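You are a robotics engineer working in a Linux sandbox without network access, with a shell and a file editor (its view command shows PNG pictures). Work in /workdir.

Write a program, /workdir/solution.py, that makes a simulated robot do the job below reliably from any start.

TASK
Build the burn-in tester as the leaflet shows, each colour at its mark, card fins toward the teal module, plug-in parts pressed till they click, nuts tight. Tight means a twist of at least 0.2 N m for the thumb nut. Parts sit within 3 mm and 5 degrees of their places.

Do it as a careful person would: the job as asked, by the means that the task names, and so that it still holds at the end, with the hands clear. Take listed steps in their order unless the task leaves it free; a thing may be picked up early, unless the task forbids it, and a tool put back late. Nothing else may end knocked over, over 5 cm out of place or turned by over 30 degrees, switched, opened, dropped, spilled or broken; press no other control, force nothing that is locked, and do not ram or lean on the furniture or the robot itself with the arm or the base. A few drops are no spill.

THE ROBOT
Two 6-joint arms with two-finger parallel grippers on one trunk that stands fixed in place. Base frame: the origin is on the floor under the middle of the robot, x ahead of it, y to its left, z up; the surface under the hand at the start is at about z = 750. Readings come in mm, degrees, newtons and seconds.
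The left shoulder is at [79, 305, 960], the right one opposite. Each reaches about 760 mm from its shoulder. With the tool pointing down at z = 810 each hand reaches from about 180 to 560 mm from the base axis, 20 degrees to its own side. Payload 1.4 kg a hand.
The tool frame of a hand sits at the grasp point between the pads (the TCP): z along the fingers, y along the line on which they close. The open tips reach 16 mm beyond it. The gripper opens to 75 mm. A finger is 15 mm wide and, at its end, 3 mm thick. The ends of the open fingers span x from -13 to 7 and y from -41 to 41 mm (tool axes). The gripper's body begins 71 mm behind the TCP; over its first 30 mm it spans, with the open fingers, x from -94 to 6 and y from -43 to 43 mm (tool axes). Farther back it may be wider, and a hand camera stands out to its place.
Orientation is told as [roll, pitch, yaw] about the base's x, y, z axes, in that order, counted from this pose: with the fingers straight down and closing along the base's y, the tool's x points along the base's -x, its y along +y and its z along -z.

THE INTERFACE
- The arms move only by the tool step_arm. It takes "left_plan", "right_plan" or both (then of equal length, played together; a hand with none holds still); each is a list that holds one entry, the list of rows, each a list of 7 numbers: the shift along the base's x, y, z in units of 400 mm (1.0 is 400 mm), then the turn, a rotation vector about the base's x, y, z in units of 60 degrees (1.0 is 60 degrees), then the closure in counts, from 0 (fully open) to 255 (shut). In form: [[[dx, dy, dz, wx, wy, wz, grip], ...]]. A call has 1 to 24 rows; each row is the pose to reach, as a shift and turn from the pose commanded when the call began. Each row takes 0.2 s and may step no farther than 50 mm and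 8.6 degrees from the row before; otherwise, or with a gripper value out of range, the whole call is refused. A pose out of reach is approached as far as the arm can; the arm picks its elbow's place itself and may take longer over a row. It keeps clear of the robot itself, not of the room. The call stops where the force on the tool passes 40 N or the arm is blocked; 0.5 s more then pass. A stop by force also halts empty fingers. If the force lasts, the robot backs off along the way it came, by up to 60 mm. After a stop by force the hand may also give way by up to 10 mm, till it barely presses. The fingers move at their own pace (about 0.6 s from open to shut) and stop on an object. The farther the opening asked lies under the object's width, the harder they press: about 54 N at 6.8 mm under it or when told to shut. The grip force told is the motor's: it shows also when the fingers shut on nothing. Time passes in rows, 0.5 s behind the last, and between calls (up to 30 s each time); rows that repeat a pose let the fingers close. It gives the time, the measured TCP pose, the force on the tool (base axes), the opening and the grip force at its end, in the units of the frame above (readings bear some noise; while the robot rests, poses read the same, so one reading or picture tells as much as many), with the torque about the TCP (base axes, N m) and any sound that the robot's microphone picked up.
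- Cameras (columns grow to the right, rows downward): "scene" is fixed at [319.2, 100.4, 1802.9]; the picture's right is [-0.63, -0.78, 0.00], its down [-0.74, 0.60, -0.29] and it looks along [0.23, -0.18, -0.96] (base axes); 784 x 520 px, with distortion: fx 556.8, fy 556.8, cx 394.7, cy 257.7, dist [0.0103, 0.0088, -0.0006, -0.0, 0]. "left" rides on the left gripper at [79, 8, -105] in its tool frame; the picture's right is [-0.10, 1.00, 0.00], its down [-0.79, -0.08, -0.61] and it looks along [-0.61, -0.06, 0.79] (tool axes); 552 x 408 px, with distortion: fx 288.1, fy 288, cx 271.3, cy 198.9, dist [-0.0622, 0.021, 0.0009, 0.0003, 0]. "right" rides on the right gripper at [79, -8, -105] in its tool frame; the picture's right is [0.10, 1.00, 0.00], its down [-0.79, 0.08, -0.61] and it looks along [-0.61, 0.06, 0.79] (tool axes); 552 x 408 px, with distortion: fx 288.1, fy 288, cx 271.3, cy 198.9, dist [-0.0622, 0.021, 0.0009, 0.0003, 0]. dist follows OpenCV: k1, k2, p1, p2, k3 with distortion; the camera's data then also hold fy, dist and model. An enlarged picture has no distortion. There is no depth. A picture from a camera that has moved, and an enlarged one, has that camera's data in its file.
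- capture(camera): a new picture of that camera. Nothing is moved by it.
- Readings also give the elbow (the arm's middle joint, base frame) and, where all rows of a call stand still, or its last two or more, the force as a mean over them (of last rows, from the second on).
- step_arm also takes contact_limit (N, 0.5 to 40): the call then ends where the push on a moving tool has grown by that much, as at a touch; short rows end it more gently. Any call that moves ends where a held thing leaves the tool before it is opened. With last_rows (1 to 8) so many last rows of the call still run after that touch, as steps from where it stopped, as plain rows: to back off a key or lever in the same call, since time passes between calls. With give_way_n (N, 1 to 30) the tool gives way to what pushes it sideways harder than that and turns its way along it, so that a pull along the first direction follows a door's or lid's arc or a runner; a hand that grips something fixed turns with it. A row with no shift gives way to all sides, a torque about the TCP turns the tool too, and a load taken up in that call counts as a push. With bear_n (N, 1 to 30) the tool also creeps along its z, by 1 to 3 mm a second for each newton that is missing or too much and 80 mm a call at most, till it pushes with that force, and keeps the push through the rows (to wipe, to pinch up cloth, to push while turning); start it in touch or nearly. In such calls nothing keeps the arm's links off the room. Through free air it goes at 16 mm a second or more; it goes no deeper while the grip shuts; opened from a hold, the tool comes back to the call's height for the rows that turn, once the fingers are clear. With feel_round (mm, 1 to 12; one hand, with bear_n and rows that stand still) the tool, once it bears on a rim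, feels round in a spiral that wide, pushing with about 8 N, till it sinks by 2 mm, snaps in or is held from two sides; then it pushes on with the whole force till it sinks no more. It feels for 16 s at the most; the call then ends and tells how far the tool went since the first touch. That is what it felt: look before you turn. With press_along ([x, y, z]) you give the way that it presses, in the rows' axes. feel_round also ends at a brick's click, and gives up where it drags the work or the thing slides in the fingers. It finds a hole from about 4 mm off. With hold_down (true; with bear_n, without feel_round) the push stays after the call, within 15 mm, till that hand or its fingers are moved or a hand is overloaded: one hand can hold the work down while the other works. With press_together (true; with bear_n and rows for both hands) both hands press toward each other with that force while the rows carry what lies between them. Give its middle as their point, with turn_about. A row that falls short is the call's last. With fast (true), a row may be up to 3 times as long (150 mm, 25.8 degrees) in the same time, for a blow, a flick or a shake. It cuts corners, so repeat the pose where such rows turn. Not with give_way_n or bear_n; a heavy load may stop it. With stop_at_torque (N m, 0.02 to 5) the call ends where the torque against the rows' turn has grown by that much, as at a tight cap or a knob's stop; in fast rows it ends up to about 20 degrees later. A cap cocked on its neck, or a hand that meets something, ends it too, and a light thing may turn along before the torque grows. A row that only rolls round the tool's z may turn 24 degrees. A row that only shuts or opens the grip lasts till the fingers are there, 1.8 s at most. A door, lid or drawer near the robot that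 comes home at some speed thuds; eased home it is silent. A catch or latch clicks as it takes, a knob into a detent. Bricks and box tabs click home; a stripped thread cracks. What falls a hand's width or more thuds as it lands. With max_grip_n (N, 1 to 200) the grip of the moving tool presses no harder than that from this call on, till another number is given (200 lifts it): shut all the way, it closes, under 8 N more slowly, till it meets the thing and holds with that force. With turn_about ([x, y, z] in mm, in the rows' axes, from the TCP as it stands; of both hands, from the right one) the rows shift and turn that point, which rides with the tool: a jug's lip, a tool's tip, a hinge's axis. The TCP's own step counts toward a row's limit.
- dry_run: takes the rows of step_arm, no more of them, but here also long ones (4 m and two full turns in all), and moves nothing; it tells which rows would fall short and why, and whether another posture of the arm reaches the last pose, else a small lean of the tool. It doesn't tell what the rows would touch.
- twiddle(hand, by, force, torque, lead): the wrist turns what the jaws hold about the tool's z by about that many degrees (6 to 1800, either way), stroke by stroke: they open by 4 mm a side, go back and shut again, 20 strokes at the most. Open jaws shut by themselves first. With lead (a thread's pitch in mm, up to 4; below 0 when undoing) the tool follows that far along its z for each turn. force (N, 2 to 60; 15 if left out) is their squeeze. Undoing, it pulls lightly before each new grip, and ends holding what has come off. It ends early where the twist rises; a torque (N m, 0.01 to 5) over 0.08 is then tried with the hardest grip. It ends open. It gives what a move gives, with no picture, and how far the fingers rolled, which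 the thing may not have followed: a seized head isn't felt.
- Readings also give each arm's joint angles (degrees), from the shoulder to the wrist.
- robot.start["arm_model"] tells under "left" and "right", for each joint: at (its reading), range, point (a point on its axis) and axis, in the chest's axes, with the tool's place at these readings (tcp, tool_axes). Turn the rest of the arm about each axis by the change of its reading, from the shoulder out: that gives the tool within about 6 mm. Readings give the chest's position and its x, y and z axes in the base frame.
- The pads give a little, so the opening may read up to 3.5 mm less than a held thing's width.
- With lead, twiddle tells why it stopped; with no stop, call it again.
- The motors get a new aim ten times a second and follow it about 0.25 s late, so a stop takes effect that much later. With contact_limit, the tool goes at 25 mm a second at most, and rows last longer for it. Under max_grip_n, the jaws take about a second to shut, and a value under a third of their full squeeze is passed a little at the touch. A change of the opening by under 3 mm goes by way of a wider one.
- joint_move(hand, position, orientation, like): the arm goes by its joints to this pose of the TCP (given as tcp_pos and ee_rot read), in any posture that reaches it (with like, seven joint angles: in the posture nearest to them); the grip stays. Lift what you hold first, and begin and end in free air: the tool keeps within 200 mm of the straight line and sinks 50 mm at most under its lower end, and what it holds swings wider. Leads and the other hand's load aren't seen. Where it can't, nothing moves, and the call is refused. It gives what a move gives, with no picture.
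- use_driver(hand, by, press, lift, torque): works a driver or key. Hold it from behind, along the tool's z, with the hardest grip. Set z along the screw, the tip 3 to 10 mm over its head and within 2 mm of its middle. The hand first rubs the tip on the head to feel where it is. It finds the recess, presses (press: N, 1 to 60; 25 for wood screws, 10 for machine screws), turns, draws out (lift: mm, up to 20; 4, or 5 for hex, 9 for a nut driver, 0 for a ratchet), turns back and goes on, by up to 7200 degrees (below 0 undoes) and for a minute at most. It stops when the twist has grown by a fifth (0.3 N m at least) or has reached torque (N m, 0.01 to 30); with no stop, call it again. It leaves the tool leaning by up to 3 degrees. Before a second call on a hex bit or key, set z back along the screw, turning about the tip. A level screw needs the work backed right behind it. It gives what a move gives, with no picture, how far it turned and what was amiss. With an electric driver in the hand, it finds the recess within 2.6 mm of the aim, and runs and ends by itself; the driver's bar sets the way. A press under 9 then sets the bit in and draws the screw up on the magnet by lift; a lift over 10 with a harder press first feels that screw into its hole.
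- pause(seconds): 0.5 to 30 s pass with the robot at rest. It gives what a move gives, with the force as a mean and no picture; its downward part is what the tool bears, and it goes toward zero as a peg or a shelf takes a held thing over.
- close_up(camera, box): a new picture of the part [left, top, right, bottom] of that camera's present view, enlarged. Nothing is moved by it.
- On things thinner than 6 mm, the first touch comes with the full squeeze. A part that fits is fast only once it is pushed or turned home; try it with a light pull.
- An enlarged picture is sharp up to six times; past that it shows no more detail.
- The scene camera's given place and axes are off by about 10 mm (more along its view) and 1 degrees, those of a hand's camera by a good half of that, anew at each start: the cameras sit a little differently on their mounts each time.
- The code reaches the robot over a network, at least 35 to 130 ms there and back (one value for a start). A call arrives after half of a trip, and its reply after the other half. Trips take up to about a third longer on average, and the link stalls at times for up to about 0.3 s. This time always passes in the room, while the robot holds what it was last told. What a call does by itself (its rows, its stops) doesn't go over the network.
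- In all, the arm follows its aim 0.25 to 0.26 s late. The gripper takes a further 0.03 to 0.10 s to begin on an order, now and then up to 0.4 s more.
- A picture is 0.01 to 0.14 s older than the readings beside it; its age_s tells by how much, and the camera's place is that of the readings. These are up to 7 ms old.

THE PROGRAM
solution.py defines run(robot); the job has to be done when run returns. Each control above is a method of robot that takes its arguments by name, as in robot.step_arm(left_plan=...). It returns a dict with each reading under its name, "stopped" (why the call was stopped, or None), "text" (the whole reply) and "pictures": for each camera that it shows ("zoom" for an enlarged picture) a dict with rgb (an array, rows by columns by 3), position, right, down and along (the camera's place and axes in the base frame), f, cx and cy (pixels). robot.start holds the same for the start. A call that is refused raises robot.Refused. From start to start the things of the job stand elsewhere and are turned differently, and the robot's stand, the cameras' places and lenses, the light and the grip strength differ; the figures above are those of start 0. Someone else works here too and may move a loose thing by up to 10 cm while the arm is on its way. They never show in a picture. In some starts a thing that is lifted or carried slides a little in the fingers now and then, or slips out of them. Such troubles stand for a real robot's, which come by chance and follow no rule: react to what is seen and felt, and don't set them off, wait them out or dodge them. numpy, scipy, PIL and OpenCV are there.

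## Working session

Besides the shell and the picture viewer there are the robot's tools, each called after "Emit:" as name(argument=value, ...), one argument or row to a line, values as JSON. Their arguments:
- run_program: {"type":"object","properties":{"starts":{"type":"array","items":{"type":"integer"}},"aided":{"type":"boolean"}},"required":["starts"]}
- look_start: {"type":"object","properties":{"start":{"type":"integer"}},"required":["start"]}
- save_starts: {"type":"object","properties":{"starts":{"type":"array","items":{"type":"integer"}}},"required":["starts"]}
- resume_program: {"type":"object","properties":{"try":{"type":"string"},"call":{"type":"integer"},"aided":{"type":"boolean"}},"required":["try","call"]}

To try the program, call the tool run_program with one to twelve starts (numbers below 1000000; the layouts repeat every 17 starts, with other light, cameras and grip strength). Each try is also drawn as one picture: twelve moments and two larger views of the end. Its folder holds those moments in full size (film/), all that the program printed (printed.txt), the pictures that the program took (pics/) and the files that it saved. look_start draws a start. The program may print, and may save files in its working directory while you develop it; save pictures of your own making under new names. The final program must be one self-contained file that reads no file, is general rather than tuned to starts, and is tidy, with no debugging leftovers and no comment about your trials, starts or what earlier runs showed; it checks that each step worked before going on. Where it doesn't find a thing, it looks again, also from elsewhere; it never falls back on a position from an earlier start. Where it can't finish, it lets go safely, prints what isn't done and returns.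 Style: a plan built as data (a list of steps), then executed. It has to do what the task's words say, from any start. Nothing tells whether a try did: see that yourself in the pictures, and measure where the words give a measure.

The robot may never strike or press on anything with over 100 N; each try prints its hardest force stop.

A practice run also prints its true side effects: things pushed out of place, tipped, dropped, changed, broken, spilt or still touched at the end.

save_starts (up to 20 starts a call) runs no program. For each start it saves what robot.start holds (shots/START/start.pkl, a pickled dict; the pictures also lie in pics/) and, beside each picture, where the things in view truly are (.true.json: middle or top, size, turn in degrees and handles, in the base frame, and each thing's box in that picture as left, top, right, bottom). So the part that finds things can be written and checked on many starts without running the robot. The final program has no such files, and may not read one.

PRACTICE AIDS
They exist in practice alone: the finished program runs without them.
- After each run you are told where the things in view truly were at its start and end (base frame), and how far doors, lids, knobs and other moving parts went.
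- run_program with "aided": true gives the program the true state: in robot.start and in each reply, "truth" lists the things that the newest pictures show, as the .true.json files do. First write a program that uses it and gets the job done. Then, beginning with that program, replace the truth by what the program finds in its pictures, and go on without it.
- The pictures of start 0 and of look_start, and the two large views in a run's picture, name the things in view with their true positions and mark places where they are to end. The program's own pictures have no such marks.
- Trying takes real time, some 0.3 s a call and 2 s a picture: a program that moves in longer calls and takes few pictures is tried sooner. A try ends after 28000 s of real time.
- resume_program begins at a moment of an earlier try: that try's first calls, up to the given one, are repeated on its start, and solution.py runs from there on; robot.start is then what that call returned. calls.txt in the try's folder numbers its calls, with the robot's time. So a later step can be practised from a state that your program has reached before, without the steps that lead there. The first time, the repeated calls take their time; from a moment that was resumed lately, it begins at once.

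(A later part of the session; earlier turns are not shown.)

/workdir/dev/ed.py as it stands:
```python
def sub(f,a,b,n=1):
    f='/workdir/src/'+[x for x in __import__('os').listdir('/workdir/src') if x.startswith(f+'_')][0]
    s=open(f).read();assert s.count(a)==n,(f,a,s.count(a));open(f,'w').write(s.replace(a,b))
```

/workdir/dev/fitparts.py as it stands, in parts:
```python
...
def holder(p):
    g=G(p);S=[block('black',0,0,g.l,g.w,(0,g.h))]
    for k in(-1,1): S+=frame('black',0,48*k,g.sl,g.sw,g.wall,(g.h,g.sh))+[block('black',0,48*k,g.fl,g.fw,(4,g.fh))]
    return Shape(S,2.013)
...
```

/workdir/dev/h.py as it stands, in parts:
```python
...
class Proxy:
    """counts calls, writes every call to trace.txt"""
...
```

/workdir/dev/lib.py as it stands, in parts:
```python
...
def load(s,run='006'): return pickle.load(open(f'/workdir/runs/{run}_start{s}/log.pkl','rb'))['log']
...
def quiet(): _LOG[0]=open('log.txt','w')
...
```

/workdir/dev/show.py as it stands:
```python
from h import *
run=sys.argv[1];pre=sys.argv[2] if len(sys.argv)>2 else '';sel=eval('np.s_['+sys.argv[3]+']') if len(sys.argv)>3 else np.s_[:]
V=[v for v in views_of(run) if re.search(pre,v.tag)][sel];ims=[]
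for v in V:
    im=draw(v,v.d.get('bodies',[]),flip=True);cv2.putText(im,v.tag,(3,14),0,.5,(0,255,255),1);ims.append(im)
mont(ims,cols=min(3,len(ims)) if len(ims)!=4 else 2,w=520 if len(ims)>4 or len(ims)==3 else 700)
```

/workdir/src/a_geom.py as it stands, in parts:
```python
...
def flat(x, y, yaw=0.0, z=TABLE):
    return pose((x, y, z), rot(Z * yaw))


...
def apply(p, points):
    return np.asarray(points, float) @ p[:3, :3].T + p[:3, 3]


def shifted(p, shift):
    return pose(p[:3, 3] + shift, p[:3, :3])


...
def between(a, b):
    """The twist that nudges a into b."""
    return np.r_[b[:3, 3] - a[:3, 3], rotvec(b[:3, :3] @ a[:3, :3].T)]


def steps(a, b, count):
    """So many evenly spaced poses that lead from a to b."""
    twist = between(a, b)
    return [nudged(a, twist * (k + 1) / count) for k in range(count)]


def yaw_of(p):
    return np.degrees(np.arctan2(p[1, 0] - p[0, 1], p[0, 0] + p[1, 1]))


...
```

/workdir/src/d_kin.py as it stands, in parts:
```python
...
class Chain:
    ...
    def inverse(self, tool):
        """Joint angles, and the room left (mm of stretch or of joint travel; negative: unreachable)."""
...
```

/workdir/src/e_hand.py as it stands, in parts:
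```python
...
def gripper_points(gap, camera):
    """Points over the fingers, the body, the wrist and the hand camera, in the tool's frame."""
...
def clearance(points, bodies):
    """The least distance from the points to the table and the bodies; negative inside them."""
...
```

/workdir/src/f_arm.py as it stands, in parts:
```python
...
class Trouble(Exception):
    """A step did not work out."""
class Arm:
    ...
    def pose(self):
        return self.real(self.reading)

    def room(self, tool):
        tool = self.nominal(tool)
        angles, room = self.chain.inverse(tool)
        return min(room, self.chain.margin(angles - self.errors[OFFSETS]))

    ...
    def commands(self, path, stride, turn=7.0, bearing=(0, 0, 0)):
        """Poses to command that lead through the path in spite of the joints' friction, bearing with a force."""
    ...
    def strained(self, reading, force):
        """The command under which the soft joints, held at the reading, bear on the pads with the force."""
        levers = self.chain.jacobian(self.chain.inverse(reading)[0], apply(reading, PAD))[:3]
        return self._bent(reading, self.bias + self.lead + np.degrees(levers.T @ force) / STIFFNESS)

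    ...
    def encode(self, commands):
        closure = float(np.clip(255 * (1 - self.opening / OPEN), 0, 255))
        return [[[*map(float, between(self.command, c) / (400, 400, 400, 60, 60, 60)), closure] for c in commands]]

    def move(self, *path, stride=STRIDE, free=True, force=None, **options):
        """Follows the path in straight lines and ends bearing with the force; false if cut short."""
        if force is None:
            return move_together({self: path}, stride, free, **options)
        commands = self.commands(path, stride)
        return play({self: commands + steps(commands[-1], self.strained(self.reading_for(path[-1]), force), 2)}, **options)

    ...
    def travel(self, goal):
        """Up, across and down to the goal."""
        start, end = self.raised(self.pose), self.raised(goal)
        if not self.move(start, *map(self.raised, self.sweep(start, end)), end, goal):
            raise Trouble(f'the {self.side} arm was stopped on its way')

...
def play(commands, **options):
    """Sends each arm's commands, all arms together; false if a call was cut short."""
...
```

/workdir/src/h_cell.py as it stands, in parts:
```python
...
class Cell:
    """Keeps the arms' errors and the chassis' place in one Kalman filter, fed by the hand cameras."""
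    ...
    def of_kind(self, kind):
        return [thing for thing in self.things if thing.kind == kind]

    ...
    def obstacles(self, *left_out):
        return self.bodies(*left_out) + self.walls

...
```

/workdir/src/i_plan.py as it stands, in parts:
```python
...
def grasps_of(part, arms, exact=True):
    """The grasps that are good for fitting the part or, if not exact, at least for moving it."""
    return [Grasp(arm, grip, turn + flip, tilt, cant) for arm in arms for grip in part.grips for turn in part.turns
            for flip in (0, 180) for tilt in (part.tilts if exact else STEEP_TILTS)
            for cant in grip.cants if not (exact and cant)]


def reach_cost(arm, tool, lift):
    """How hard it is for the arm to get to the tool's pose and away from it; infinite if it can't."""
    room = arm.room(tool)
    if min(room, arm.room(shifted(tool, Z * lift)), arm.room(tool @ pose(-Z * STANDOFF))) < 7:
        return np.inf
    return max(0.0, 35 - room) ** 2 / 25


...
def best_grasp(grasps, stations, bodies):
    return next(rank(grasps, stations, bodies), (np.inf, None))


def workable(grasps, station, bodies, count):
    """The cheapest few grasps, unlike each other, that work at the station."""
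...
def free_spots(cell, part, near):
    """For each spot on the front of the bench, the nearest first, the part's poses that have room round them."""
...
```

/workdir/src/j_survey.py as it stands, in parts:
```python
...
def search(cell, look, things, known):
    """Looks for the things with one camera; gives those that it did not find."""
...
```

Emit:
run_program(
  starts=[0,3,16],
  aided=true,
)

```text
start 0: the program ran to its end; ended at 273 s after 176 calls; force stops 0; side effects: none; picture: runs/025_start0/film.png
truly, at the start (base frame, mm): retaining bar middle [696.0, -336.0, 766.0], turned -83.0 degrees; fan cartridge middle [590.0, 283.0, 784.0], turned -56.0 degrees; fan cartridge middle [643.0, 203.0, 784.0], turned -56.0 degrees; plug-in relay middle [554.0, -280.0, 767.0], turned -127.0 degrees; plug-in relay middle [562.0, -387.0, 767.0], turned -125.0 degrees; power module middle [614.0, -304.0, 763.0], turned -98.0 degrees; network module middle [619.0, -240.0, 763.0], turned -76.0 degrees; red computer card middle [474.0, 170.0, 786.0], turned -90.0 degrees; yellow computer card middle [473.0, 106.0, 786.0], turned -90.0 degrees; green computer card middle [474.0, 234.0, 786.0], turned -90.0 degrees; white computer card middle [473.0, 138.0, 786.0], turned -90.0 degrees; orange computer card middle [474.0, 202.0, 786.0], turned -90.0 degrees; purple blade fuse middle [479.0, -288.0, 764.0], turned -109.0 degrees; orange blade fuse middle [491.0, -254.0, 764.0], turned -109.0 degrees; orange blade fuse middle [467.0, -322.0, 764.0], turned -109.0 degrees; purple blade fuse middle [444.0, -391.0, 764.0], turned -109.0 degrees
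truly, at the end (base frame, mm): retaining bar middle [696.0, -336.0, 766.0], turned -83.0 degrees; fan cartridge middle [590.0, 283.0, 784.0], turned -56.0 degrees; fan cartridge middle [643.0, 203.0, 784.0], turned -56.0 degrees; plug-in relay middle [469.0, 29.0, 780.0], turned -94.0 degrees; plug-in relay middle [454.0, -182.0, 780.0], turned -95.0 degrees; power module middle [367.0, 37.0, 776.0], turned -94.0 degrees; network module middle [351.0, -175.0, 776.0], turned -94.0 degrees; red computer card middle [474.0, 170.0, 786.0], turned -90.0 degrees; yellow computer card middle [473.0, 106.0, 786.0], turned -90.0 degrees; green computer card middle [474.0, 234.0, 786.0], turned -90.0 degrees; white computer card middle [473.0, 138.0, 786.0], turned -90.0 degrees; orange computer card middle [474.0, 202.0, 786.0], turned -90.0 degrees; purple blade fuse middle [479.0, -288.0, 764.0], turned -109.0 degrees; orange blade fuse middle [491.0, -254.0, 764.0], turned -109.0 degrees; orange blade fuse middle [467.0, -322.0, 764.0], turned -109.0 degrees; purple blade fuse middle [444.0, -391.0, 764.0], turned -109.0 degrees
fit bar 1 of 1: no hand can bring a bar to its seat
fit bar 1 of 1: no hand can bring a bar to its seat
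NOT DONE from 20 fit bar 1 of 1

start 3: the program ran to its end; ended at 234 s after 172 calls; force stops 1, the hardest at 40 N; side effects: none; picture: runs/025_start3/film.png
truly, at the start (base frame, mm): retaining bar middle [653.0, -340.0, 766.0], turned -87.0 degrees; fan cartridge middle [693.0, 201.0, 784.0], turned -95.0 degrees; fan cartridge middle [684.0, 106.0, 784.0], turned -95.0 degrees; plug-in relay middle [545.0, -410.0, 767.0], turned -63.0 degrees; plug-in relay middle [695.0, -491.0, 767.0], turned -97.0 degrees; power module middle [582.0, -343.0, 763.0], turned -82.0 degrees; network module middle [575.0, -286.0, 763.0], turned -102.0 degrees; red computer card middle [539.0, 189.0, 786.0], turned -97.0 degrees; yellow computer card middle [531.0, 126.0, 786.0], turned -97.0 degrees; green computer card middle [546.0, 253.0, 786.0], turned -97.0 degrees; white computer card middle [535.0, 157.0, 786.0], turned -97.0 degrees; orange computer card middle [543.0, 221.0, 786.0], turned -97.0 degrees; purple blade fuse middle [455.0, -319.0, 764.0], turned -91.0 degrees; orange blade fuse middle [456.0, -283.0, 764.0], turned -91.0 degrees; orange blade fuse middle [455.0, -355.0, 764.0], turned -91.0 degrees; purple blade fuse middle [454.0, -427.0, 764.0], turned -91.0 degrees
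truly, at the end (base frame, mm): retaining bar middle [653.0, -340.0, 766.0], turned -87.0 degrees; fan cartridge middle [693.0, 201.0, 784.0], turned -95.0 degrees; fan cartridge middle [684.0, 106.0, 784.0], turned -95.0 degrees; plug-in relay middle [554.0, -421.0, 764.0], turned -56.0 degrees; plug-in relay middle [695.0, -491.0, 767.0], turned -97.0 degrees; power module middle [363.0, 40.0, 776.0], turned -91.0 degrees; network module middle [358.0, -173.0, 776.0], turned -91.0 degrees; red computer card middle [539.0, 189.0, 786.0], turned -97.0 degrees; yellow computer card middle [531.0, 126.0, 786.0], turned -97.0 degrees; green computer card middle [546.0, 253.0, 786.0], turned -97.0 degrees; white computer card middle [535.0, 157.0, 786.0], turned -97.0 degrees; orange computer card middle [543.0, 221.0, 786.0], turned -97.0 degrees; purple blade fuse middle [455.0, -319.0, 764.0], turned -91.0 degrees; orange blade fuse middle [456.0, -283.0, 764.0], turned -91.0 degrees; orange blade fuse middle [455.0, -355.0, 764.0], turned -91.0 degrees; purple blade fuse middle [454.0, -427.0, 764.0], turned -91.0 degrees
fit relay 2 of 2: the fingers missed the relay
fit relay 2 of 2: the fingers missed the relay
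NOT DONE from 6 fit relay 2 of 2

start 16: the program ran to its end; ended at 278 s after 178 calls; force stops 0; side effects: none; picture: runs/025_start16/film.png
truly, at the start (base frame, mm): retaining bar middle [672.0, -398.0, 766.0], turned -91.0 degrees; fan cartridge middle [634.0, 212.0, 784.0], turned -73.0 degrees; fan cartridge middle [662.0, 120.0, 784.0], turned -73.0 degrees; plug-in relay middle [625.0, -386.0, 767.0], turned -97.0 degrees; plug-in relay middle [570.0, -466.0, 767.0], turned -100.0 degrees; power module middle [561.0, -354.0, 763.0], turned -99.0 degrees; network module middle [568.0, -265.0, 763.0], turned -90.0 degrees; red computer card middle [516.0, 184.0, 786.0], turned -86.0 degrees; yellow computer card middle [520.0, 120.0, 786.0], turned -86.0 degrees; green computer card middle [511.0, 248.0, 786.0], turned -86.0 degrees; white computer card middle [518.0, 152.0, 786.0], turned -86.0 degrees; orange computer card middle [514.0, 216.0, 786.0], turned -86.0 degrees; purple blade fuse middle [474.0, -318.0, 764.0], turned -97.0 degrees; orange blade fuse middle [479.0, -282.0, 764.0], turned -97.0 degrees; orange blade fuse middle [470.0, -354.0, 764.0], turned -97.0 degrees; purple blade fuse middle [461.0, -425.0, 764.0], turned -97.0 degrees
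truly, at the end (base frame, mm): retaining bar middle [672.0, -398.0, 766.0], turned -91.0 degrees; fan cartridge middle [634.0, 212.0, 784.0], turned -73.0 degrees; fan cartridge middle [662.0, 120.0, 784.0], turned -73.0 degrees; plug-in relay middle [457.0, 23.0, 780.0], turned -94.0 degrees; plug-in relay middle [443.0, -188.0, 780.0], turned -94.0 degrees; power module middle [354.0, 30.0, 776.0], turned -94.0 degrees; network module middle [340.0, -181.0, 776.0], turned -94.0 degrees; red computer card middle [516.0, 184.0, 786.0], turned -86.0 degrees; yellow computer card middle [520.0, 120.0, 786.0], turned -86.0 degrees; green computer card middle [511.0, 248.0, 786.0], turned -86.0 degrees; white computer card middle [518.0, 152.0, 786.0], turned -86.0 degrees; orange computer card middle [514.0, 216.0, 786.0], turned -86.0 degrees; purple blade fuse middle [474.0, -318.0, 764.0], turned -97.0 degrees; orange blade fuse middle [479.0, -282.0, 764.0], turned -97.0 degrees; orange blade fuse middle [470.0, -354.0, 764.0], turned -97.0 degrees; purple blade fuse middle [461.0, -425.0, 764.0], turned -97.0 degrees
fit bar 1 of 1: no hand can bring a bar to its seat
fit bar 1 of 1: no hand can bring a bar to its seat
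NOT DONE from 20 fit bar 1 of 1
```

```bash
cd /workdir; cat > /tmp/a.py <<'E'
import sys;sys.path.insert(0,'/workdir/dev')
from h import *
for s in (0,16):
    c=pickle.load(open(f'/workdir/runs/025_start{s}/ck_20.pkl','rb'));b=c.of_kind('bar')[0];a=c.arms['right']
    print(between(flat(0,0),b.pose),between(flat(0,0),b.holder.pose),c.front,c.walls[0][1][1,3],a.errors[:12])
    B=c.obstacles(b)
    for g in grasps_of(b,[a],False):
        T=b.pose@g.pose
        if g.cant and reach_cost(a,T,25)<np.inf and g.tilt in(0,12):
            P=gripper_points(g.opening,a.camera);print(g.cant,g.tilt,round(a.room(T)),round(clearance(apply(T,P[P[:,2]>-12]),B),1),round(clearance(apply(T,P[P[:,2]<=-12]),B),1))
    print(len(workable(grasps_of(b,c.arms.values(),False),Station(b.pose),B,4)),len(workable(grasps_of(b,c.arms.values()),Station(c.chassis.pose@pose(SEATS['bar'][0]),44,7),B,4)))
E
python3 /tmp/a.py; sed -n '/STEP 6/,$p' runs/025_start3/log.txt | grep -v "locate [cfbn]" | cut -c1-140; grep -n "stopped" runs/025_start3/trace.txt | cut -c1-400
```

```text
[ 688.5  -338.43   12.      0.      0.      6.6 ] [ 688.5  -338.43    0.      0.      0.      6.6 ] 265.0 -535.0 [-0.18  0.41 -0.67 -0.26 -0.37  0.01  0.35  0.48 -0.13  2.52  0.61 -2.3 ]
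-35 0 54 -1.9 20.4
-31 0 40 -1.9 22.6
-27 0 24 -1.2 24.5
-24 0 12 -0.6 25.6
-35 12 49 -1.9 19.0
-31 12 33 -1.8 21.1
-27 12 17 -1.8 22.9
31 0 20 -1.9 22.6
35 0 34 -1.9 20.4
27 12 19 -1.8 22.9
31 12 34 -1.8 21.1
35 12 49 -1.9 19.0
4 4
[ 684.3  -383.44   12.      0.      0.     -0.07] [ 684.3  -383.44    0.      0.      0.     -0.07] 220.0 -575.0 [-1.73 -0.7   2.48 -0.29 -0.25  0.03  0.73  0.21  0.12 -2.97 -2.09  1.11]
-35 0 51 -1.9 20.4
-31 0 37 -1.9 22.6
-27 0 21 -1.2 24.5
-35 12 48 -1.9 19.0
-31 12 33 -1.8 21.1
-27 12 17 -1.8 22.9
31 0 23 -1.9 22.6
35 0 37 -1.9 20.4
27 12 19 -1.8 22.9
31 12 34 -1.8 21.1
35 12 49 -1.9 19.0
4 4
 272 #### STEP 6 fit relay 2 of 2
 272 CHECKPOINT 6 120
 272 ==  relay right 28 12 0.00
 277 inspect relay right 0.73 93 [2.2 -0.5 -1.5 -0.9 0.8 0.1]
 279  at [-2.4 -7.9 18.4 -2.8 0.4 0.3] [-8.4 1.6 6.9]
 283  too low [-0.3 -6.9 0.8 -2.5 -0.3 0.1] 32.80
 288  gripped [-0.3 -6.5 2.4 -2.4 -0.1 0.2] 32.80
 288 TROUBLE fit relay 2 of 2 the fingers missed the relay
 316   locate relay 0.80 0.89 0.79 122 [684.8 -498.8 -1.7 -0.2 -0.3 -7.8]
 320   locate relay 0.70 0.80 0.91 133 [539.4 -416.1 -2.6 0.4 0.0 32.3]
 321 ==  relay right 28 12 0.00
 325 inspect relay right 0.86 110 [4.1 -2.4 -6.1 -0.4 -0.2 0.2]
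 327  at [0.7 -8.5 -0.5 -3.0 -0.5 0.4] [-2.3 1.0 0.5]
 330  too low [-0.3 -7.2 0.8 -2.6 -0.2 0.3] 32.80
 335  gripped [-2.5 -7.2 0.1 -2.6 0.2 0.1] 32.80
 335 TROUBLE fit relay 2 of 2 the fingers missed the relay
 335 CHECKPOINT fail 167
93:93 step_arm {'right_plan': '1 rows to [0.0, 0.0, 0.0, 0.0, 0.0, 0.0, 129.2]'} -> t137.1 [346.9, -167.2, 785.1] [0.2, -25.8, -1.4] F[0.6, 0.5, -0.7] T[0.02, -0.09, 0.0] g37.2/0.1 stopped in row 1 (right hand): the force on the tool passed its limit at 40 N (the readings are from after the stop); the commanded pose is now the measured one
```

```bash
cd /workdir; awk '($1>=88 && $1<=95)||($1>=120 && $1<=134)' runs/025_start3/trace.txt | cut -c1-330; sed -n '/STEP 4/,/STEP 6/p' runs/025_start3/log.txt | cut -c1-130 | head -22; python3 dev/show.py 025_start3 "inspect relay"
```

```text
88 step_arm {'right_plan': '3 rows to [0.3, -0.2, -7.8, 0.3, 0.1, -0.6, 255.0]'} -> t131.4 [355.4, -166.1, 796.5] [-0.5, -27.6, -1.0] F[-2.0, -1.2, 4.9] T[0.01, 0.1, 0.03] g29.0/50.9 
89 step_arm {'right_plan': '3 rows to [-28.7, -11.9, -14.8, -2.4, 6.4, 0.1, 255.0]'} -> t132.6 [354.3, -165.7, 795.3] [-0.1, -27.3, -1.1] F[1.5, 0.5, 7.0] T[-0.03, 0.1, 0.05] g29.0/51.4 
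90 step_arm {'right_plan': '3 rows to [-19.9, -8.3, -10.4, -1.6, 4.3, 0.2, 255.0]'} -> t133.7 [352.8, -165.9, 794.1] [0.0, -26.8, -1.2] F[1.3, 0.7, 13.5] T[-0.11, 0.16, 0.04] g29.0/50.2 
91 step_arm {'right_plan': '3 rows to [-20.3, -8.5, -8.6, -1.5, 4.3, 0.1, 255.0]'} -> t134.9 [352.1, -165.5, 789.3] [-0.1, -26.4, -1.2] F[3.2, 0.9, 12.9] T[-0.02, 0.26, 0.14] g29.0/51.1 right hand out of reach, approached as far as the arm can: row 3 (row 3: the arm would meet the robot's body; short by 7.0 mm and 1.0 degrees) |
92 step_arm {'right_plan': '3 rows to [1.4, 0.4, 1.8, 0.1, -0.3, -0.1, 255.0]'} -> t136.2 [352.2, -165.5, 789.6] [0.0, -26.5, -1.3] F[3.4, 0.9, 12.0] T[-0.02, 0.25, 0.06] g29.0/50.4 
93 step_arm {'right_plan': '1 rows to [0.0, 0.0, 0.0, 0.0, 0.0, 0.0, 129.2]'} -> t137.1 [346.9, -167.2, 785.1] [0.2, -25.8, -1.4] F[0.6, 0.5, -0.7] T[0.02, -0.09, 0.0] g37.2/0.1 stopped in row 1 (right hand): the force on the tool passed its limit at 40 N (the readings are from after the stop); the commanded pose is now the meas
94 step_arm {'right_plan': '5 rows to [-19.2, 1.1, 55.3, 0.3, -0.8, -0.2, 129.2]'} -> t138.7 [319.4, -169.7, 835.5] [-0.3, -24.3, -1.2] F[-0.2, 0.2, -1.4] T[-0.01, -0.01, 0.01] g37.2/0.1 
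95 close_up {'camera': 'right', 'box': [123, 22, 414, 237]} -> 
120 close_up {'camera': 'right', 'box': [109, 0, 398, 213]} -> 
121 step_arm {'right_plan': '21 rows to [200.4, -483.8, -20.5, -11.1, 14.0, 27.4, 105.4]'} -> t176.5 [530.9, -428.6, 837.3] [-6.3, -11.2, 29.0] F[0.5, -0.8, 1.4] T[-0.04, 0.09, -0.03] g44.0/0.0 
122 close_up {'camera': 'right', 'box': [187, 66, 371, 202]} -> 
123 step_arm {'right_plan': '3 rows to [7.7, 5.1, -25.9, 0.1, -0.0, 0.0, 105.4]'} -> t177.8 [537.6, -424.4, 810.2] [-6.0, -11.2, 29.3] F[-9.5, 2.4, 0.5] T[-0.01, 0.0, 0.0] g44.0/0.1 
124 step_arm {'right_plan': '2 rows to [2.9, 0.9, -8.9, -0.0, -0.2, -0.0, 105.4]'} -> t178.8 [540.9, -423.1, 803.4] [-6.1, -11.3, 29.5] F[-8.8, 1.4, 2.0] T[-0.01, 0.01, 0.05] g44.0/0.0 
125 step_arm {'right_plan': '4 rows to [5.7, 1.9, -18.0, 0.0, -0.4, 0.0, 105.4]'} -> t180.1 [542.9, -420.6, 801.1] [-6.1, -11.0, 29.4] F[-8.4, 1.6, 6.9] T[0.07, 0.09, 0.05] g44.2/0.5 
126 step_arm {'right_plan': '3 rows to [-3.9, -1.3, 1.6, 0.1, 0.5, -0.2, 105.4]'} -> t181.3 [541.4, -420.4, 784.0] [-5.8, -10.9, 29.0] F[-0.8, -0.1, -0.4] T[-0.03, 0.07, 0.0] g44.0/0.0 
127 step_arm {'right_plan': '1 rows to [2.3, 1.0, -1.7, -0.0, -0.2, 0.1, 105.4]'} -> t182.0 [543.4, -419.6, 782.2] [-6.0, -11.2, 29.1] F[-11.0, 1.8, 1.4] T[0.02, -0.04, -0.01] g44.0/0.0 
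128 step_arm {'right_plan': '3 rows to [0.4, -2.0, 4.1, -0.1, -0.3, -0.1, 105.4]'} -> t183.4 [543.8, -420.1, 784.2] [-6.0, -11.5, 29.2] F[-10.3, 2.7, 0.5] T[0.01, -0.09, -0.08] g44.0/0.0 
129 step_arm {'right_plan': '1 rows to [-1.1, 1.6, -4.1, 0.1, 0.5, 0.1, 105.4]'} -> t184.3 [543.5, -420.3, 782.6] [-6.0, -11.4, 29.1] F[-11.5, 3.0, 1.5] T[0.02, -0.1, -0.01] g44.0/0.1 
130 step_arm {'right_plan': '1 rows to [0.0, 0.0, 0.0, 0.0, 0.0, 0.0, 255.0]', 'max_grip_n': 200} -> t185.3 [545.0, -419.5, 783.6] [-6.2, -11.8, 29.2] F[3.4, -1.0, 1.5] T[0.04, 0.06, 0.01] g32.8/50.5 
131 step_arm {'right_plan': '1 rows to [0.0, 0.0, 0.0, 0.0, 0.0, 0.0, 105.4]'} -> t186.2 [543.9, -419.4, 783.7] [-5.9, -11.7, 29.2] F[-2.7, 0.7, 0.9] T[-0.01, 0.01, 0.01] g43.8/0.0 
132 step_arm {'right_plan': '2 rows to [0.0, 0.5, 2.9, -0.0, -0.1, 0.1, 105.4]'} -> t187.2 [545.3, -418.9, 786.0] [-6.0, -11.7, 29.3] F[3.0, -1.8, 1.0] T[0.05, 0.05, 0.02] g43.8/0.0 
133 step_arm {'right_plan': '1 rows to [-0.3, -1.5, -0.9, 0.0, 0.1, -0.2, 105.4]'} -> t187.9 [544.6, -420.4, 785.7] [-5.9, -11.7, 29.1] F[0.9, -0.2, 0.6] T[-0.01, 0.02, 0.0] g43.8/0.2 
134 step_arm {'right_plan': '2 rows to [0.4, 2.1, 0.9, -0.0, -0.1, 0.2, 105.4]'} -> t188.9 [544.7, -419.8, 784.9] [-5.9, -11.7, 29.1] F[-7.9, 1.5, 1.6] T[-0.01, -0.02, -0.03] g43.8/0.1 
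 195 #### STEP 4 fit module 2 of 2
 195 CHECKPOINT 4 69
 195 ==  teal module right 30 24 6.00
 198 inspect teal module right 0.84 113 [1.4 -1.9 -1.0 -0.5 -0.2 0.3]
 201  at [1.9 0.8 1.3 0.4 -0.3 0.1] [-3.1 0.0 0.7]
 204  gripped [1.6 0.5 2.3 0.3 -0.3 0.3] 29.00
 206  lifted 29.00
 210  in hand 0.94 64 [-0.2 -0.0 -0.7 0.4 1.2 -0.0]
 211 right chassis 0.91 567 [-0.2 -0.6 -0.3 0.0 0.1 0.1] 0.53
 216  in hand 0.94 46 [-0.4 0.1 -0.6 0.3 0.7 -0.0]
 217 right chassis 0.88 342 [-1.2 -0.0 -0.1 -0.1 0.2 -0.1] 2.27
 220  settled [0.0 0.0 0.0] [0.2 -0.3 7.2 -0.1 -0.2 0.3]
 222  down [0.2 0.1 4.0 -0.0 -0.1 -0.2] [-2.0 -1.2 4.9] 0
 223  press [-1.0 0.6 2.8 0.4 0.2 -0.1] [1.5 0.5 7.0] 0
 225  press [-2.8 0.5 1.7 0.5 0.7 -0.2] [1.3 0.7 13.5] 0
 229  hops 0
 233 right chassis 0.96 583 [0.5 -0.8 0.0 -0.0 -0.0 -0.1] 0.53
 233  SEATED teal module 1.00 [0.1 0.0 0.7 2.1 1.3 0.1]
 233  RESULT [('network module', [358.0, -173.0, 776.0], -91.0, 2)] [350.9 -175.1 776.4]
 233 #### STEP 5 fit module 1 of 2
 233 CHECKPOINT 5 95
 233 ==  grey module right 30 24 6.00
```

View /workdir/pics/m.png

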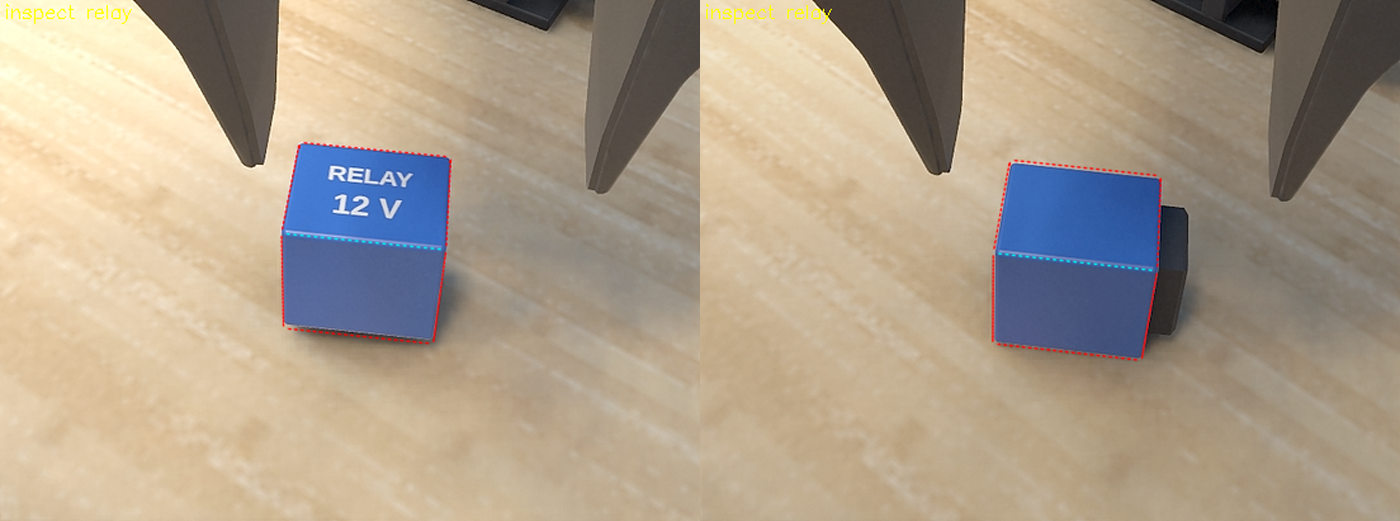

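```bash
cd /workdir; grep -h "out of reach" runs/02[15]_start*/trace.txt | cut -c1-100,150-420 | head -12; cat > /tmp/a.py <<'E'
import sys;sys.path.insert(0,'/workdir/dev')
from h import *
for s in (0,16):
    c=pickle.load(open(f'/workdir/runs/025_start{s}/ck_20.pkl','rb'));b=c.of_kind('bar')[0];a=c.arms['right'];B=c.obstacles(b)
    goal=Station(c.chassis.pose@pose(SEATS['bar'][0]),44,7);origin=Station(b.pose)
    F=workable(grasps_of(b,c.arms.values(),False),origin,B,4);S=workable(grasps_of(b,c.arms.values()),goal,B,8)
    print([(g.arm.side,g.tilt,g.cant) for g in F],[(g.arm.side[0],g.tilt,round(yaw_of(g.pose@pose(turn=DOWN)))) for g in S])
    n=0
    for places in free_spots(c,b,np.array([380,-300])):
        for p in places:
            n+=1
            if n<8:
                g=F[0];T=shifted(p,Z*3)@g.level;P=gripper_points(g.opening,a.camera)
                print(between(flat(0,0),p)[[0,1,5]],round(a.room(T)),round(clearance(apply(T,P[P[:,2]>-12]),B),1),best_grasp(F,[origin,Station(shifted(p,Z*3),level=True)],B)[0],best_grasp(S,[Station(p),goal],B)[0])
    print(n)
E
python3 /tmp/a.py
```

```text
91 step_arm {'right_plan': '3 rows to [-20.3, -8.5, -8.6, -1.5, 4.3, 0.1, 255.0]'} -> t134.9 [352.1,2.9] T[-0.02, 0.26, 0.14] g29.0/51.1 right hand out of reach, approached as far as the arm can: row 3 (row 3: the arm would meet the robot's body; short by 7.0 mm and 1.0 degrees) | heard: snap
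[('right', 12, 31), ('right', 12, -31), ('right', 0, -27), ('right', 24, 27)] [('r', 12, 90), ('l', 18, -90), ('r', 0, 90), ('r', 24, 90), ('l', 30, -90), ('r', 35, 90), ('l', 40, -90), ('r', 48, 90)]
[ 380. -340.  165.] 148 -0.1 91.86125512640926 inf
[ 380. -340.  -15.] 76 -0.1 91.86125512640926 inf
[ 350. -340.    0.] 140 -0.1 91.86125512640926 inf
[ 350. -340.   15.] 182 -0.1 91.86125512640926 inf
[ 350. -340.  165.] 146 -0.1 91.86125512640926 inf
[ 350. -340.  180.] 84 -0.1 91.86125512640926 inf
[ 350. -340. -165.] 23 -0.1 91.96042782793876 inf
234
[('right', 12, 31), ('right', 12, -31), ('right', 24, 31), ('right', 0, -31)] [('r', 12, 90), ('l', 18, -90), ('r', 0, 90), ('r', 24, 90), ('l', 30, -90), ('r', 35, 90), ('l', 40, -90), ('r', 48, 90)]
[ 380. -340.    0.] 144 -0.1 91.8592615140009 inf
[ 380. -340.   15.] 205 -0.1 91.8592615140009 inf
[ 380. -340.  165.] 144 -0.1 91.8592615140009 inf
[ 380. -340.  180.] 82 -0.1 91.8592615140009 inf
[ 380. -340. -165.] 21 -0.1 92.0128176822163 inf
[ 380. -340.  -15.] 83 -0.1 91.8592615140009 inf
[ 350. -340.    0.] 148 -0.1 91.8592615140009 inf
476
```

```bash
cd /workdir; cat > /tmp/a.py <<'E'
import sys;sys.path.insert(0,'/workdir/dev')
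from h import *
for n in ('4','5','6','fail'):
    c=pickle.load(open(f'/workdir/runs/025_start3/ck_{n}.pkl','rb'));a=c.arms['right']
    print(n,between(a.reading,a.command),a.bias,a.chain.inverse(a.reading)[0],a.errors[6:12])
print(a.chain.range.T)
E
python3 /tmp/a.py; sed -n '/STEP 5/,/STEP 6/p' runs/025_start3/log.txt | cut -c1-130; awk '($1>=107 && $1<=119)' runs/025_start3/trace.txt | cut -c1-250
```

```text
4 [-1.69  0.77 -0.24  0.27  0.18  0.1 ] [ 0.01  0.11  0.02  0.03 -0.06 -0.02] [-18.45 -17.72 123.25  71.59  91.93  -9.95] [-1.23  0.08  0.48  2.33 -1.76  0.25]
5 [ 7.62  4.52  4.83  0.7  -2.29 -0.13] [-0.01 -0.2   0.03 -1.13  0.26 -0.01] [ 29.47   3.55 136.5   18.87 102.43  28.52] [-1.21  0.09  0.21  2.55 -1.74  0.22]
6 [ 6.44  5.09  5.57  0.74 -2.09 -0.2 ] [-0.02 -0.09 -0.32 -1.2   1.1  -0.43] [ 56.33  33.36  91.41  38.33 111.48  53.39] [-1.15  0.7  -0.12  2.62 -2.08  0.42]
fail [ 8.18  2.74  2.52  1.52 -1.21  0.02] [-0.02 -0.09 -0.32 -1.2   1.1  -0.43] [-11.78  58.19  63.55  46.47  86.36 -45.64] [-1.15  0.7  -0.12  2.62 -2.08  0.42]
[[-148.  -88.    2.  -88.    2. -118.]
 [ 173.  118.  175.   88.  178.  118.]]
 233 #### STEP 5 fit module 1 of 2
 233 CHECKPOINT 5 95
 233 ==  grey module right 30 24 6.00
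 238 inspect grey module right 0.69 93 [-2.0 -0.7 2.3 -0.0 -1.5 0.9]
 240  at [0.5 -0.4 -0.4 0.2 -0.1 -0.1] [-3.8 -0.1 0.5]
 241  gripped [1.1 -0.7 -0.3 0.1 -0.1 0.1] 29.00
 242  lifted 29.00
 248  in hand 0.98 63 [-2.2 0.0 2.8 0.1 0.9 -0.1]
 248 right chassis 0.95 559 [0.7 1.6 2.0 0.4 0.1 -0.0] 6.81
 253  in hand 0.96 48 [-2.5 -0.0 2.9 0.1 0.3 0.2]
 253 right chassis 0.89 320 [-0.4 -0.4 0.8 0.3 0.2 -0.0] 3.99
 261  settled [0.0 0.0 0.0] [0.2 0.9 10.4 0.2 -0.2 -0.4]
 263  down [-0.2 0.3 5.7 -0.0 -0.3 0.1] [0.3 -0.4 3.2] 1
 264  press [-3.1 0.8 1.7 -0.4 0.2 0.6] [-3.5 -4.1 6.7] 0
 266  press [-4.7 0.3 -1.8 -0.4 0.8 0.7] [2.7 3.7 13.1] 1
 268  hops 0
 272 right chassis 0.94 570 [-0.2 2.6 1.8 0.4 -0.2 0.2] 12.70
 272  SEATED grey module 1.00 [0.2 0.0 0.8 -0.2 1.2 0.2]
 272  RESULT [('power module', [363.0, 40.0, 776.0], -91.0, 1)] [357.1 39.0 776.4]
 272 #### STEP 6 fit relay 2 of 2
107 close_up {'camera': 'right', 'box': [137, 30, 388, 216]} -> 
108 step_arm {'right_plan': '2 rows to [-0.9, 0.5, -4.7, 0.2, 1.0, 0.6, 255.0]'} -> t159.0 [351.8, 52.1, 808.0] [1.5, -26.6, -1.2] F[-0.3, 0.5, 0.9] T[-0.01, 0.01, -0.04] g29.0/50.7 
109 step_arm {'right_plan': '1 rows to [0.2, -0.6, -3.8, -0.4, -0.5, -0.5, 255.0]'} -> t159.8 [351.6, 51.6, 803.2] [0.9, -27.0, -1.2] F[-2.0, -2.0, 0.5] T[0.07, 0.04, 0.02] g29.0/50.5 
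110 step_arm {'right_plan': '2 rows to [0.6, 0.5, 4.2, 0.4, 0.4, 0.3, 255.0]'} -> t160.7 [352.1, 49.7, 804.1] [1.0, -26.4, -1.5] F[-2.1, -2.5, 0.1] T[-0.04, 0.0, 0.0] g29.0/50.7 
111 step_arm {'right_plan': '1 rows to [-1.3, 1.0, -1.9, -0.5, -0.6, 0.5, 255.0]'} -> t161.5 [351.0, 51.2, 804.1] [0.9, -26.8, -1.1] F[-1.6, -2.7, 0.9] T[0.02, 0.04, 0.01] g29.0/51.3 
112 step_arm {'right_plan': '2 rows to [2.0, -0.8, 3.6, 0.2, 0.1, -0.2, 255.0]'} -> t162.4 [352.2, 49.9, 805.7] [0.9, -26.7, -0.9] F[0.2, 0.0, 0.0] T[-0.01, 0.0, -0.04] g29.0/50.6 
113 step_arm {'right_plan': '1 rows to [-1.0, 2.7, -2.4, 0.3, -0.2, -0.3, 255.0]'} -> t163.2 [352.6, 52.7, 805.9] [1.5, -27.1, -1.8] F[0.9, 3.2, 0.5] T[-0.08, 0.08, -0.01] g29.0/50.9 
114 step_arm {'right_plan': '4 rows to [-0.9, -0.6, -10.6, -0.4, 0.4, 0.6, 255.0]'} -> t164.6 [352.3, 53.1, 801.2] [1.2, -27.2, -1.2] F[0.3, -0.4, 3.2] T[-0.02, 0.04, 0.0] g29.0/50.3 
115 step_arm {'right_plan': '3 rows to [-21.3, -21.1, -25.5, -4.8, 5.0, 0.5, 255.0]'} -> t165.7 [349.7, 53.8, 797.2] [0.8, -26.7, -0.5] F[-3.5, -4.1, 6.7] T[0.04, 0.0, 0.03] g29.0/50.9 
116 step_arm {'right_plan': '3 rows to [-14.7, -15.3, -18.6, -3.2, 3.5, 0.2, 255.0]'} -> t166.9 [348.3, 53.4, 793.6] [0.8, -26.1, -0.4] F[2.7, 3.7, 13.1] T[0.0, 0.14, 0.04] g29.0/50.5 heard: snap
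117 step_arm {'right_plan': '3 rows to [33.3, 37.9, 45.8, 8.1, -7.9, -0.4, 255.0]'} -> t168.0 [351.7, 53.6, 796.2] [0.9, -26.7, -0.7] F[-4.7, -6.2, 0.1] T[0.03, -0.07, -0.04] g29.0/50.8 
118 step_arm {'right_plan': '1 rows to [0.0, 0.0, 0.0, 0.0, 0.0, 0.0, 129.2]'} -> t169.3 [351.7, 54.5, 796.6] [1.0, -26.8, -0.7] F[0.4, 1.4, 0.5] T[0.0, -0.02, -0.04] g37.2/0.0 
119 step_arm {'right_plan': '5 rows to [-19.7, 2.4, 57.1, 0.7, -1.0, -0.3, 129.2]'} -> t170.8 [330.1, 55.2, 850.6] [1.4, -26.9, -0.6] F[4.8, 8.2, -1.2] T[-0.01, 0.12, -0.02] g37.2/0.1 
```

```bash
cd /workdir
python3 - <<'E'
import sys;sys.path.insert(0,'/workdir/dev')
from ed import sub
sub('g',"[Grip(90, 6, 22, 16), Grip(90, 9.5, 22, 16, 5),\n                                             Grip(90, 4.5, 23, 7, 0,","[Grip(90, 9.5, 22, 16), Grip(90, 4.5, 23, 7, 0,")
sub('f',"""        \"\"\"Takes the miss of a move through free air into later commands.\"\"\"
        miss = self.aimed - self.chain.inverse(self.reading)[0]
        if np.abs(miss).max() < 2:
            self.bias = np.clip(self.bias + 0.6 * miss, -1.2, 1.2)
""","""        \"\"\"Takes the miss of a move through free air into later commands.\"\"\"
        if self.adrift:
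            log('  resync', between(self.strained(self.reading, np.zeros(3)), self.command))
            self.command, self.adrift = self.strained(self.reading, np.zeros(3)), False
        elif np.abs(self.miss()).max() < 1.5:
            self.bias = np.clip(self.bias + 0.6 * self.miss(), -1.2, 1.2)
""")
sub('f',"""    def learn_bias(self):""","""    def miss(self):
        return self.aimed - self.chain.inverse(self.reading)[0]

    def learn_bias(self):""")
sub('f',"""        return play({self: steps(self.command, self.strained(reading, force), 3)})
""","""        rows = steps(self.command, self.strained(reading, force), 3)
        done = play({self: rows})
        if not done and not self.stopped:
            self.command = rows[1]
        return done
""")
sub('f',"""            raise Trouble(f'the {self.side} arm was stopped on its way')
""","""            raise Trouble(f'the {self.side} arm was stopped on its way')
        if np.abs(self.miss()).max() > 1.5:
            self.adrift = True
            self.learn_bias()
            self.move(goal)
""")
sub('f',"""            arm.command = arm.reading if short else part[-1]
""","""            arm.command = arm.reading if short else part[-1]
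            arm.adrift |= short
""")
sub('f',"        self.travelled, self.clicks = 0.0, 0\n","        self.travelled, self.clicks = 0.0, 0\n        self.adrift = False  # after a call was cut short, the commanded pose is only roughly known\n")
sub('l',"    arm.command, arm.opening = arm.reading, arm.gap\n","    arm.command, arm.opening, arm.adrift = arm.reading, arm.gap, True\n")
E
cat > solution.py <<'E'
import sys;sys.path.insert(0,'/workdir/dev')
from h import *
def run(robot):
    quiet();c=Cell(Proxy(robot));a=c.arms['right'];a.travel(pose((400,-200,900),aim(0,12)))
    for y in (-260,-195,-100,0,60):
      for z in (740,765,800):
        o=[]
        for tilt in (0,12,25):
            xs=np.arange(370,130,-10.);rows=[pose((x,y,z),aim(0,tilt)) for x in xs]
            t=robot.dry_run(right_plan=a.encode(rows))['text']
            if y==-195 and z==765: log(t[:900])
            m=re.search(r'rows? (\d+)',t);o.append(xs[int(m.group(1))-1] if m and 'short' in t else 0)
        log(y,z,o)
E
```

```text
(no output)
```

Emit:
run_program(
  starts=[3],
)

```text
start 3: the program ran to its end; ended at 4 s after 46 calls; force stops 0; side effects: none; picture: runs/026_start3/film.png
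truly, at the start (base frame, mm): retaining bar middle [653.0, -340.0, 766.0], turned -87.0 degrees; fan cartridge middle [693.0, 201.0, 784.0], turned -95.0 degrees; fan cartridge middle [684.0, 106.0, 784.0], turned -95.0 degrees; plug-in relay middle [545.0, -410.0, 767.0], turned -63.0 degrees; plug-in relay middle [695.0, -491.0, 767.0], turned -97.0 degrees; power module middle [582.0, -343.0, 763.0], turned -82.0 degrees; network module middle [575.0, -286.0, 763.0], turned -102.0 degrees; red computer card middle [539.0, 189.0, 786.0], turned -97.0 degrees; yellow computer card middle [531.0, 126.0, 786.0], turned -97.0 degrees; green computer card middle [546.0, 253.0, 786.0], turned -97.0 degrees; white computer card middle [535.0, 157.0, 786.0], turned -97.0 degrees; orange computer card middle [543.0, 221.0, 786.0], turned -97.0 degrees; purple blade fuse middle [455.0, -319.0, 764.0], turned -91.0 degrees; orange blade fuse middle [456.0, -283.0, 764.0], turned -91.0 degrees; orange blade fuse middle [455.0, -355.0, 764.0], turned -91.0 degrees; purple blade fuse middle [454.0, -427.0, 764.0], turned -91.0 degrees
truly, at the end (base frame, mm): retaining bar middle [653.0, -340.0, 766.0], turned -87.0 degrees; fan cartridge middle [693.0, 201.0, 784.0], turned -95.0 degrees; fan cartridge middle [684.0, 106.0, 784.0], turned -95.0 degrees; plug-in relay middle [545.0, -410.0, 767.0], turned -63.0 degrees; plug-in relay middle [695.0, -491.0, 767.0], turned -97.0 degrees; power module middle [582.0, -343.0, 763.0], turned -82.0 degrees; network module middle [575.0, -286.0, 763.0], turned -102.0 degrees; red computer card middle [539.0, 189.0, 786.0], turned -97.0 degrees; yellow computer card middle [531.0, 126.0, 786.0], turned -97.0 degrees; green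 computer card middle [546.0, 253.0, 786.0], turned -97.0 degrees; white computer card middle [535.0, 157.0, 786.0], turned -97.0 degrees; orange computer card middle [543.0, 221.0, 786.0], turned -97.0 degrees; purple blade fuse middle [455.0, -319.0, 764.0], turned -91.0 degrees; orange blade fuse middle [456.0, -283.0, 764.0], turned -91.0 degrees; orange blade fuse middle [455.0, -355.0, 764.0], turned -91.0 degrees; purple blade fuse middle [454.0, -427.0, 764.0], turned -91.0 degrees
```

```bash
cd /workdir; cut -c1-600 runs/026_start3/log.txt
```

```text
   4 -260 740 [np.float64(250.0), np.float64(280.0), np.float64(300.0)]
   6 -260 765 [np.float64(190.0), np.float64(270.0), np.float64(300.0)]
   7 -260 800 [np.float64(200.0), np.float64(210.0), np.float64(280.0)]
   9 -195 740 [np.float64(250.0), np.float64(280.0), np.float64(300.0)]
   9 right hand would fall short: row 20, 21, 22, 23, 24 (row 20: the arm would meet the robot's body; short by 6.0 mm and 0.0 degrees; no clear posture reaches the last pose from here)
  10 right hand would fall short: row 10, 11, 12, 13, 14, 15, 16, 17, 18, 19, 20, 21, 22, 23, 24 (row 10: the arm would meet the robot's body; short by 4.0 mm and 0.0 degrees; no clear posture reaches the last pose from here)
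  10 right hand would fall short: row 8, 9, 10, 11, 12, 13, 14, 15, 16, 17, 18, 19, 20, 21, 22, 23, 24 (row 8: the arm would meet the robot's body; short by 9.0 mm and 0.0 degrees; no clear posture reaches the last pose from here)
  10 -195 765 [np.float64(180.0), np.float64(280.0), np.float64(300.0)]
  11 -195 800 [np.float64(160.0), np.float64(190.0), np.float64(280.0)]
  13 -100 740 [np.float64(250.0), np.float64(280.0), np.float64(300.0)]
  15 -100 765 [np.float64(160.0), np.float64(270.0), np.float64(300.0)]
  16 -100 800 [np.float64(160.0), np.float64(180.0), np.float64(280.0)]
  18 0 740 [np.float64(250.0), np.float64(280.0), np.float64(300.0)]
  19 0 765 [np.float64(160.0), np.float64(270.0), np.float64(300.0)]
  20 0 800 [np.float64(160.0), np.float64(170.0), np.float64(280.0)]
  22 60 740 [np.float64(250.0), np.float64(280.0), np.float64(300.0)]
  24 60 765 [np.float64(160.0), np.float64(270.0), np.float64(300.0)]
  25 60 800 [np.float64(160.0), np.float64(180.0), np.float64(280.0)]
```

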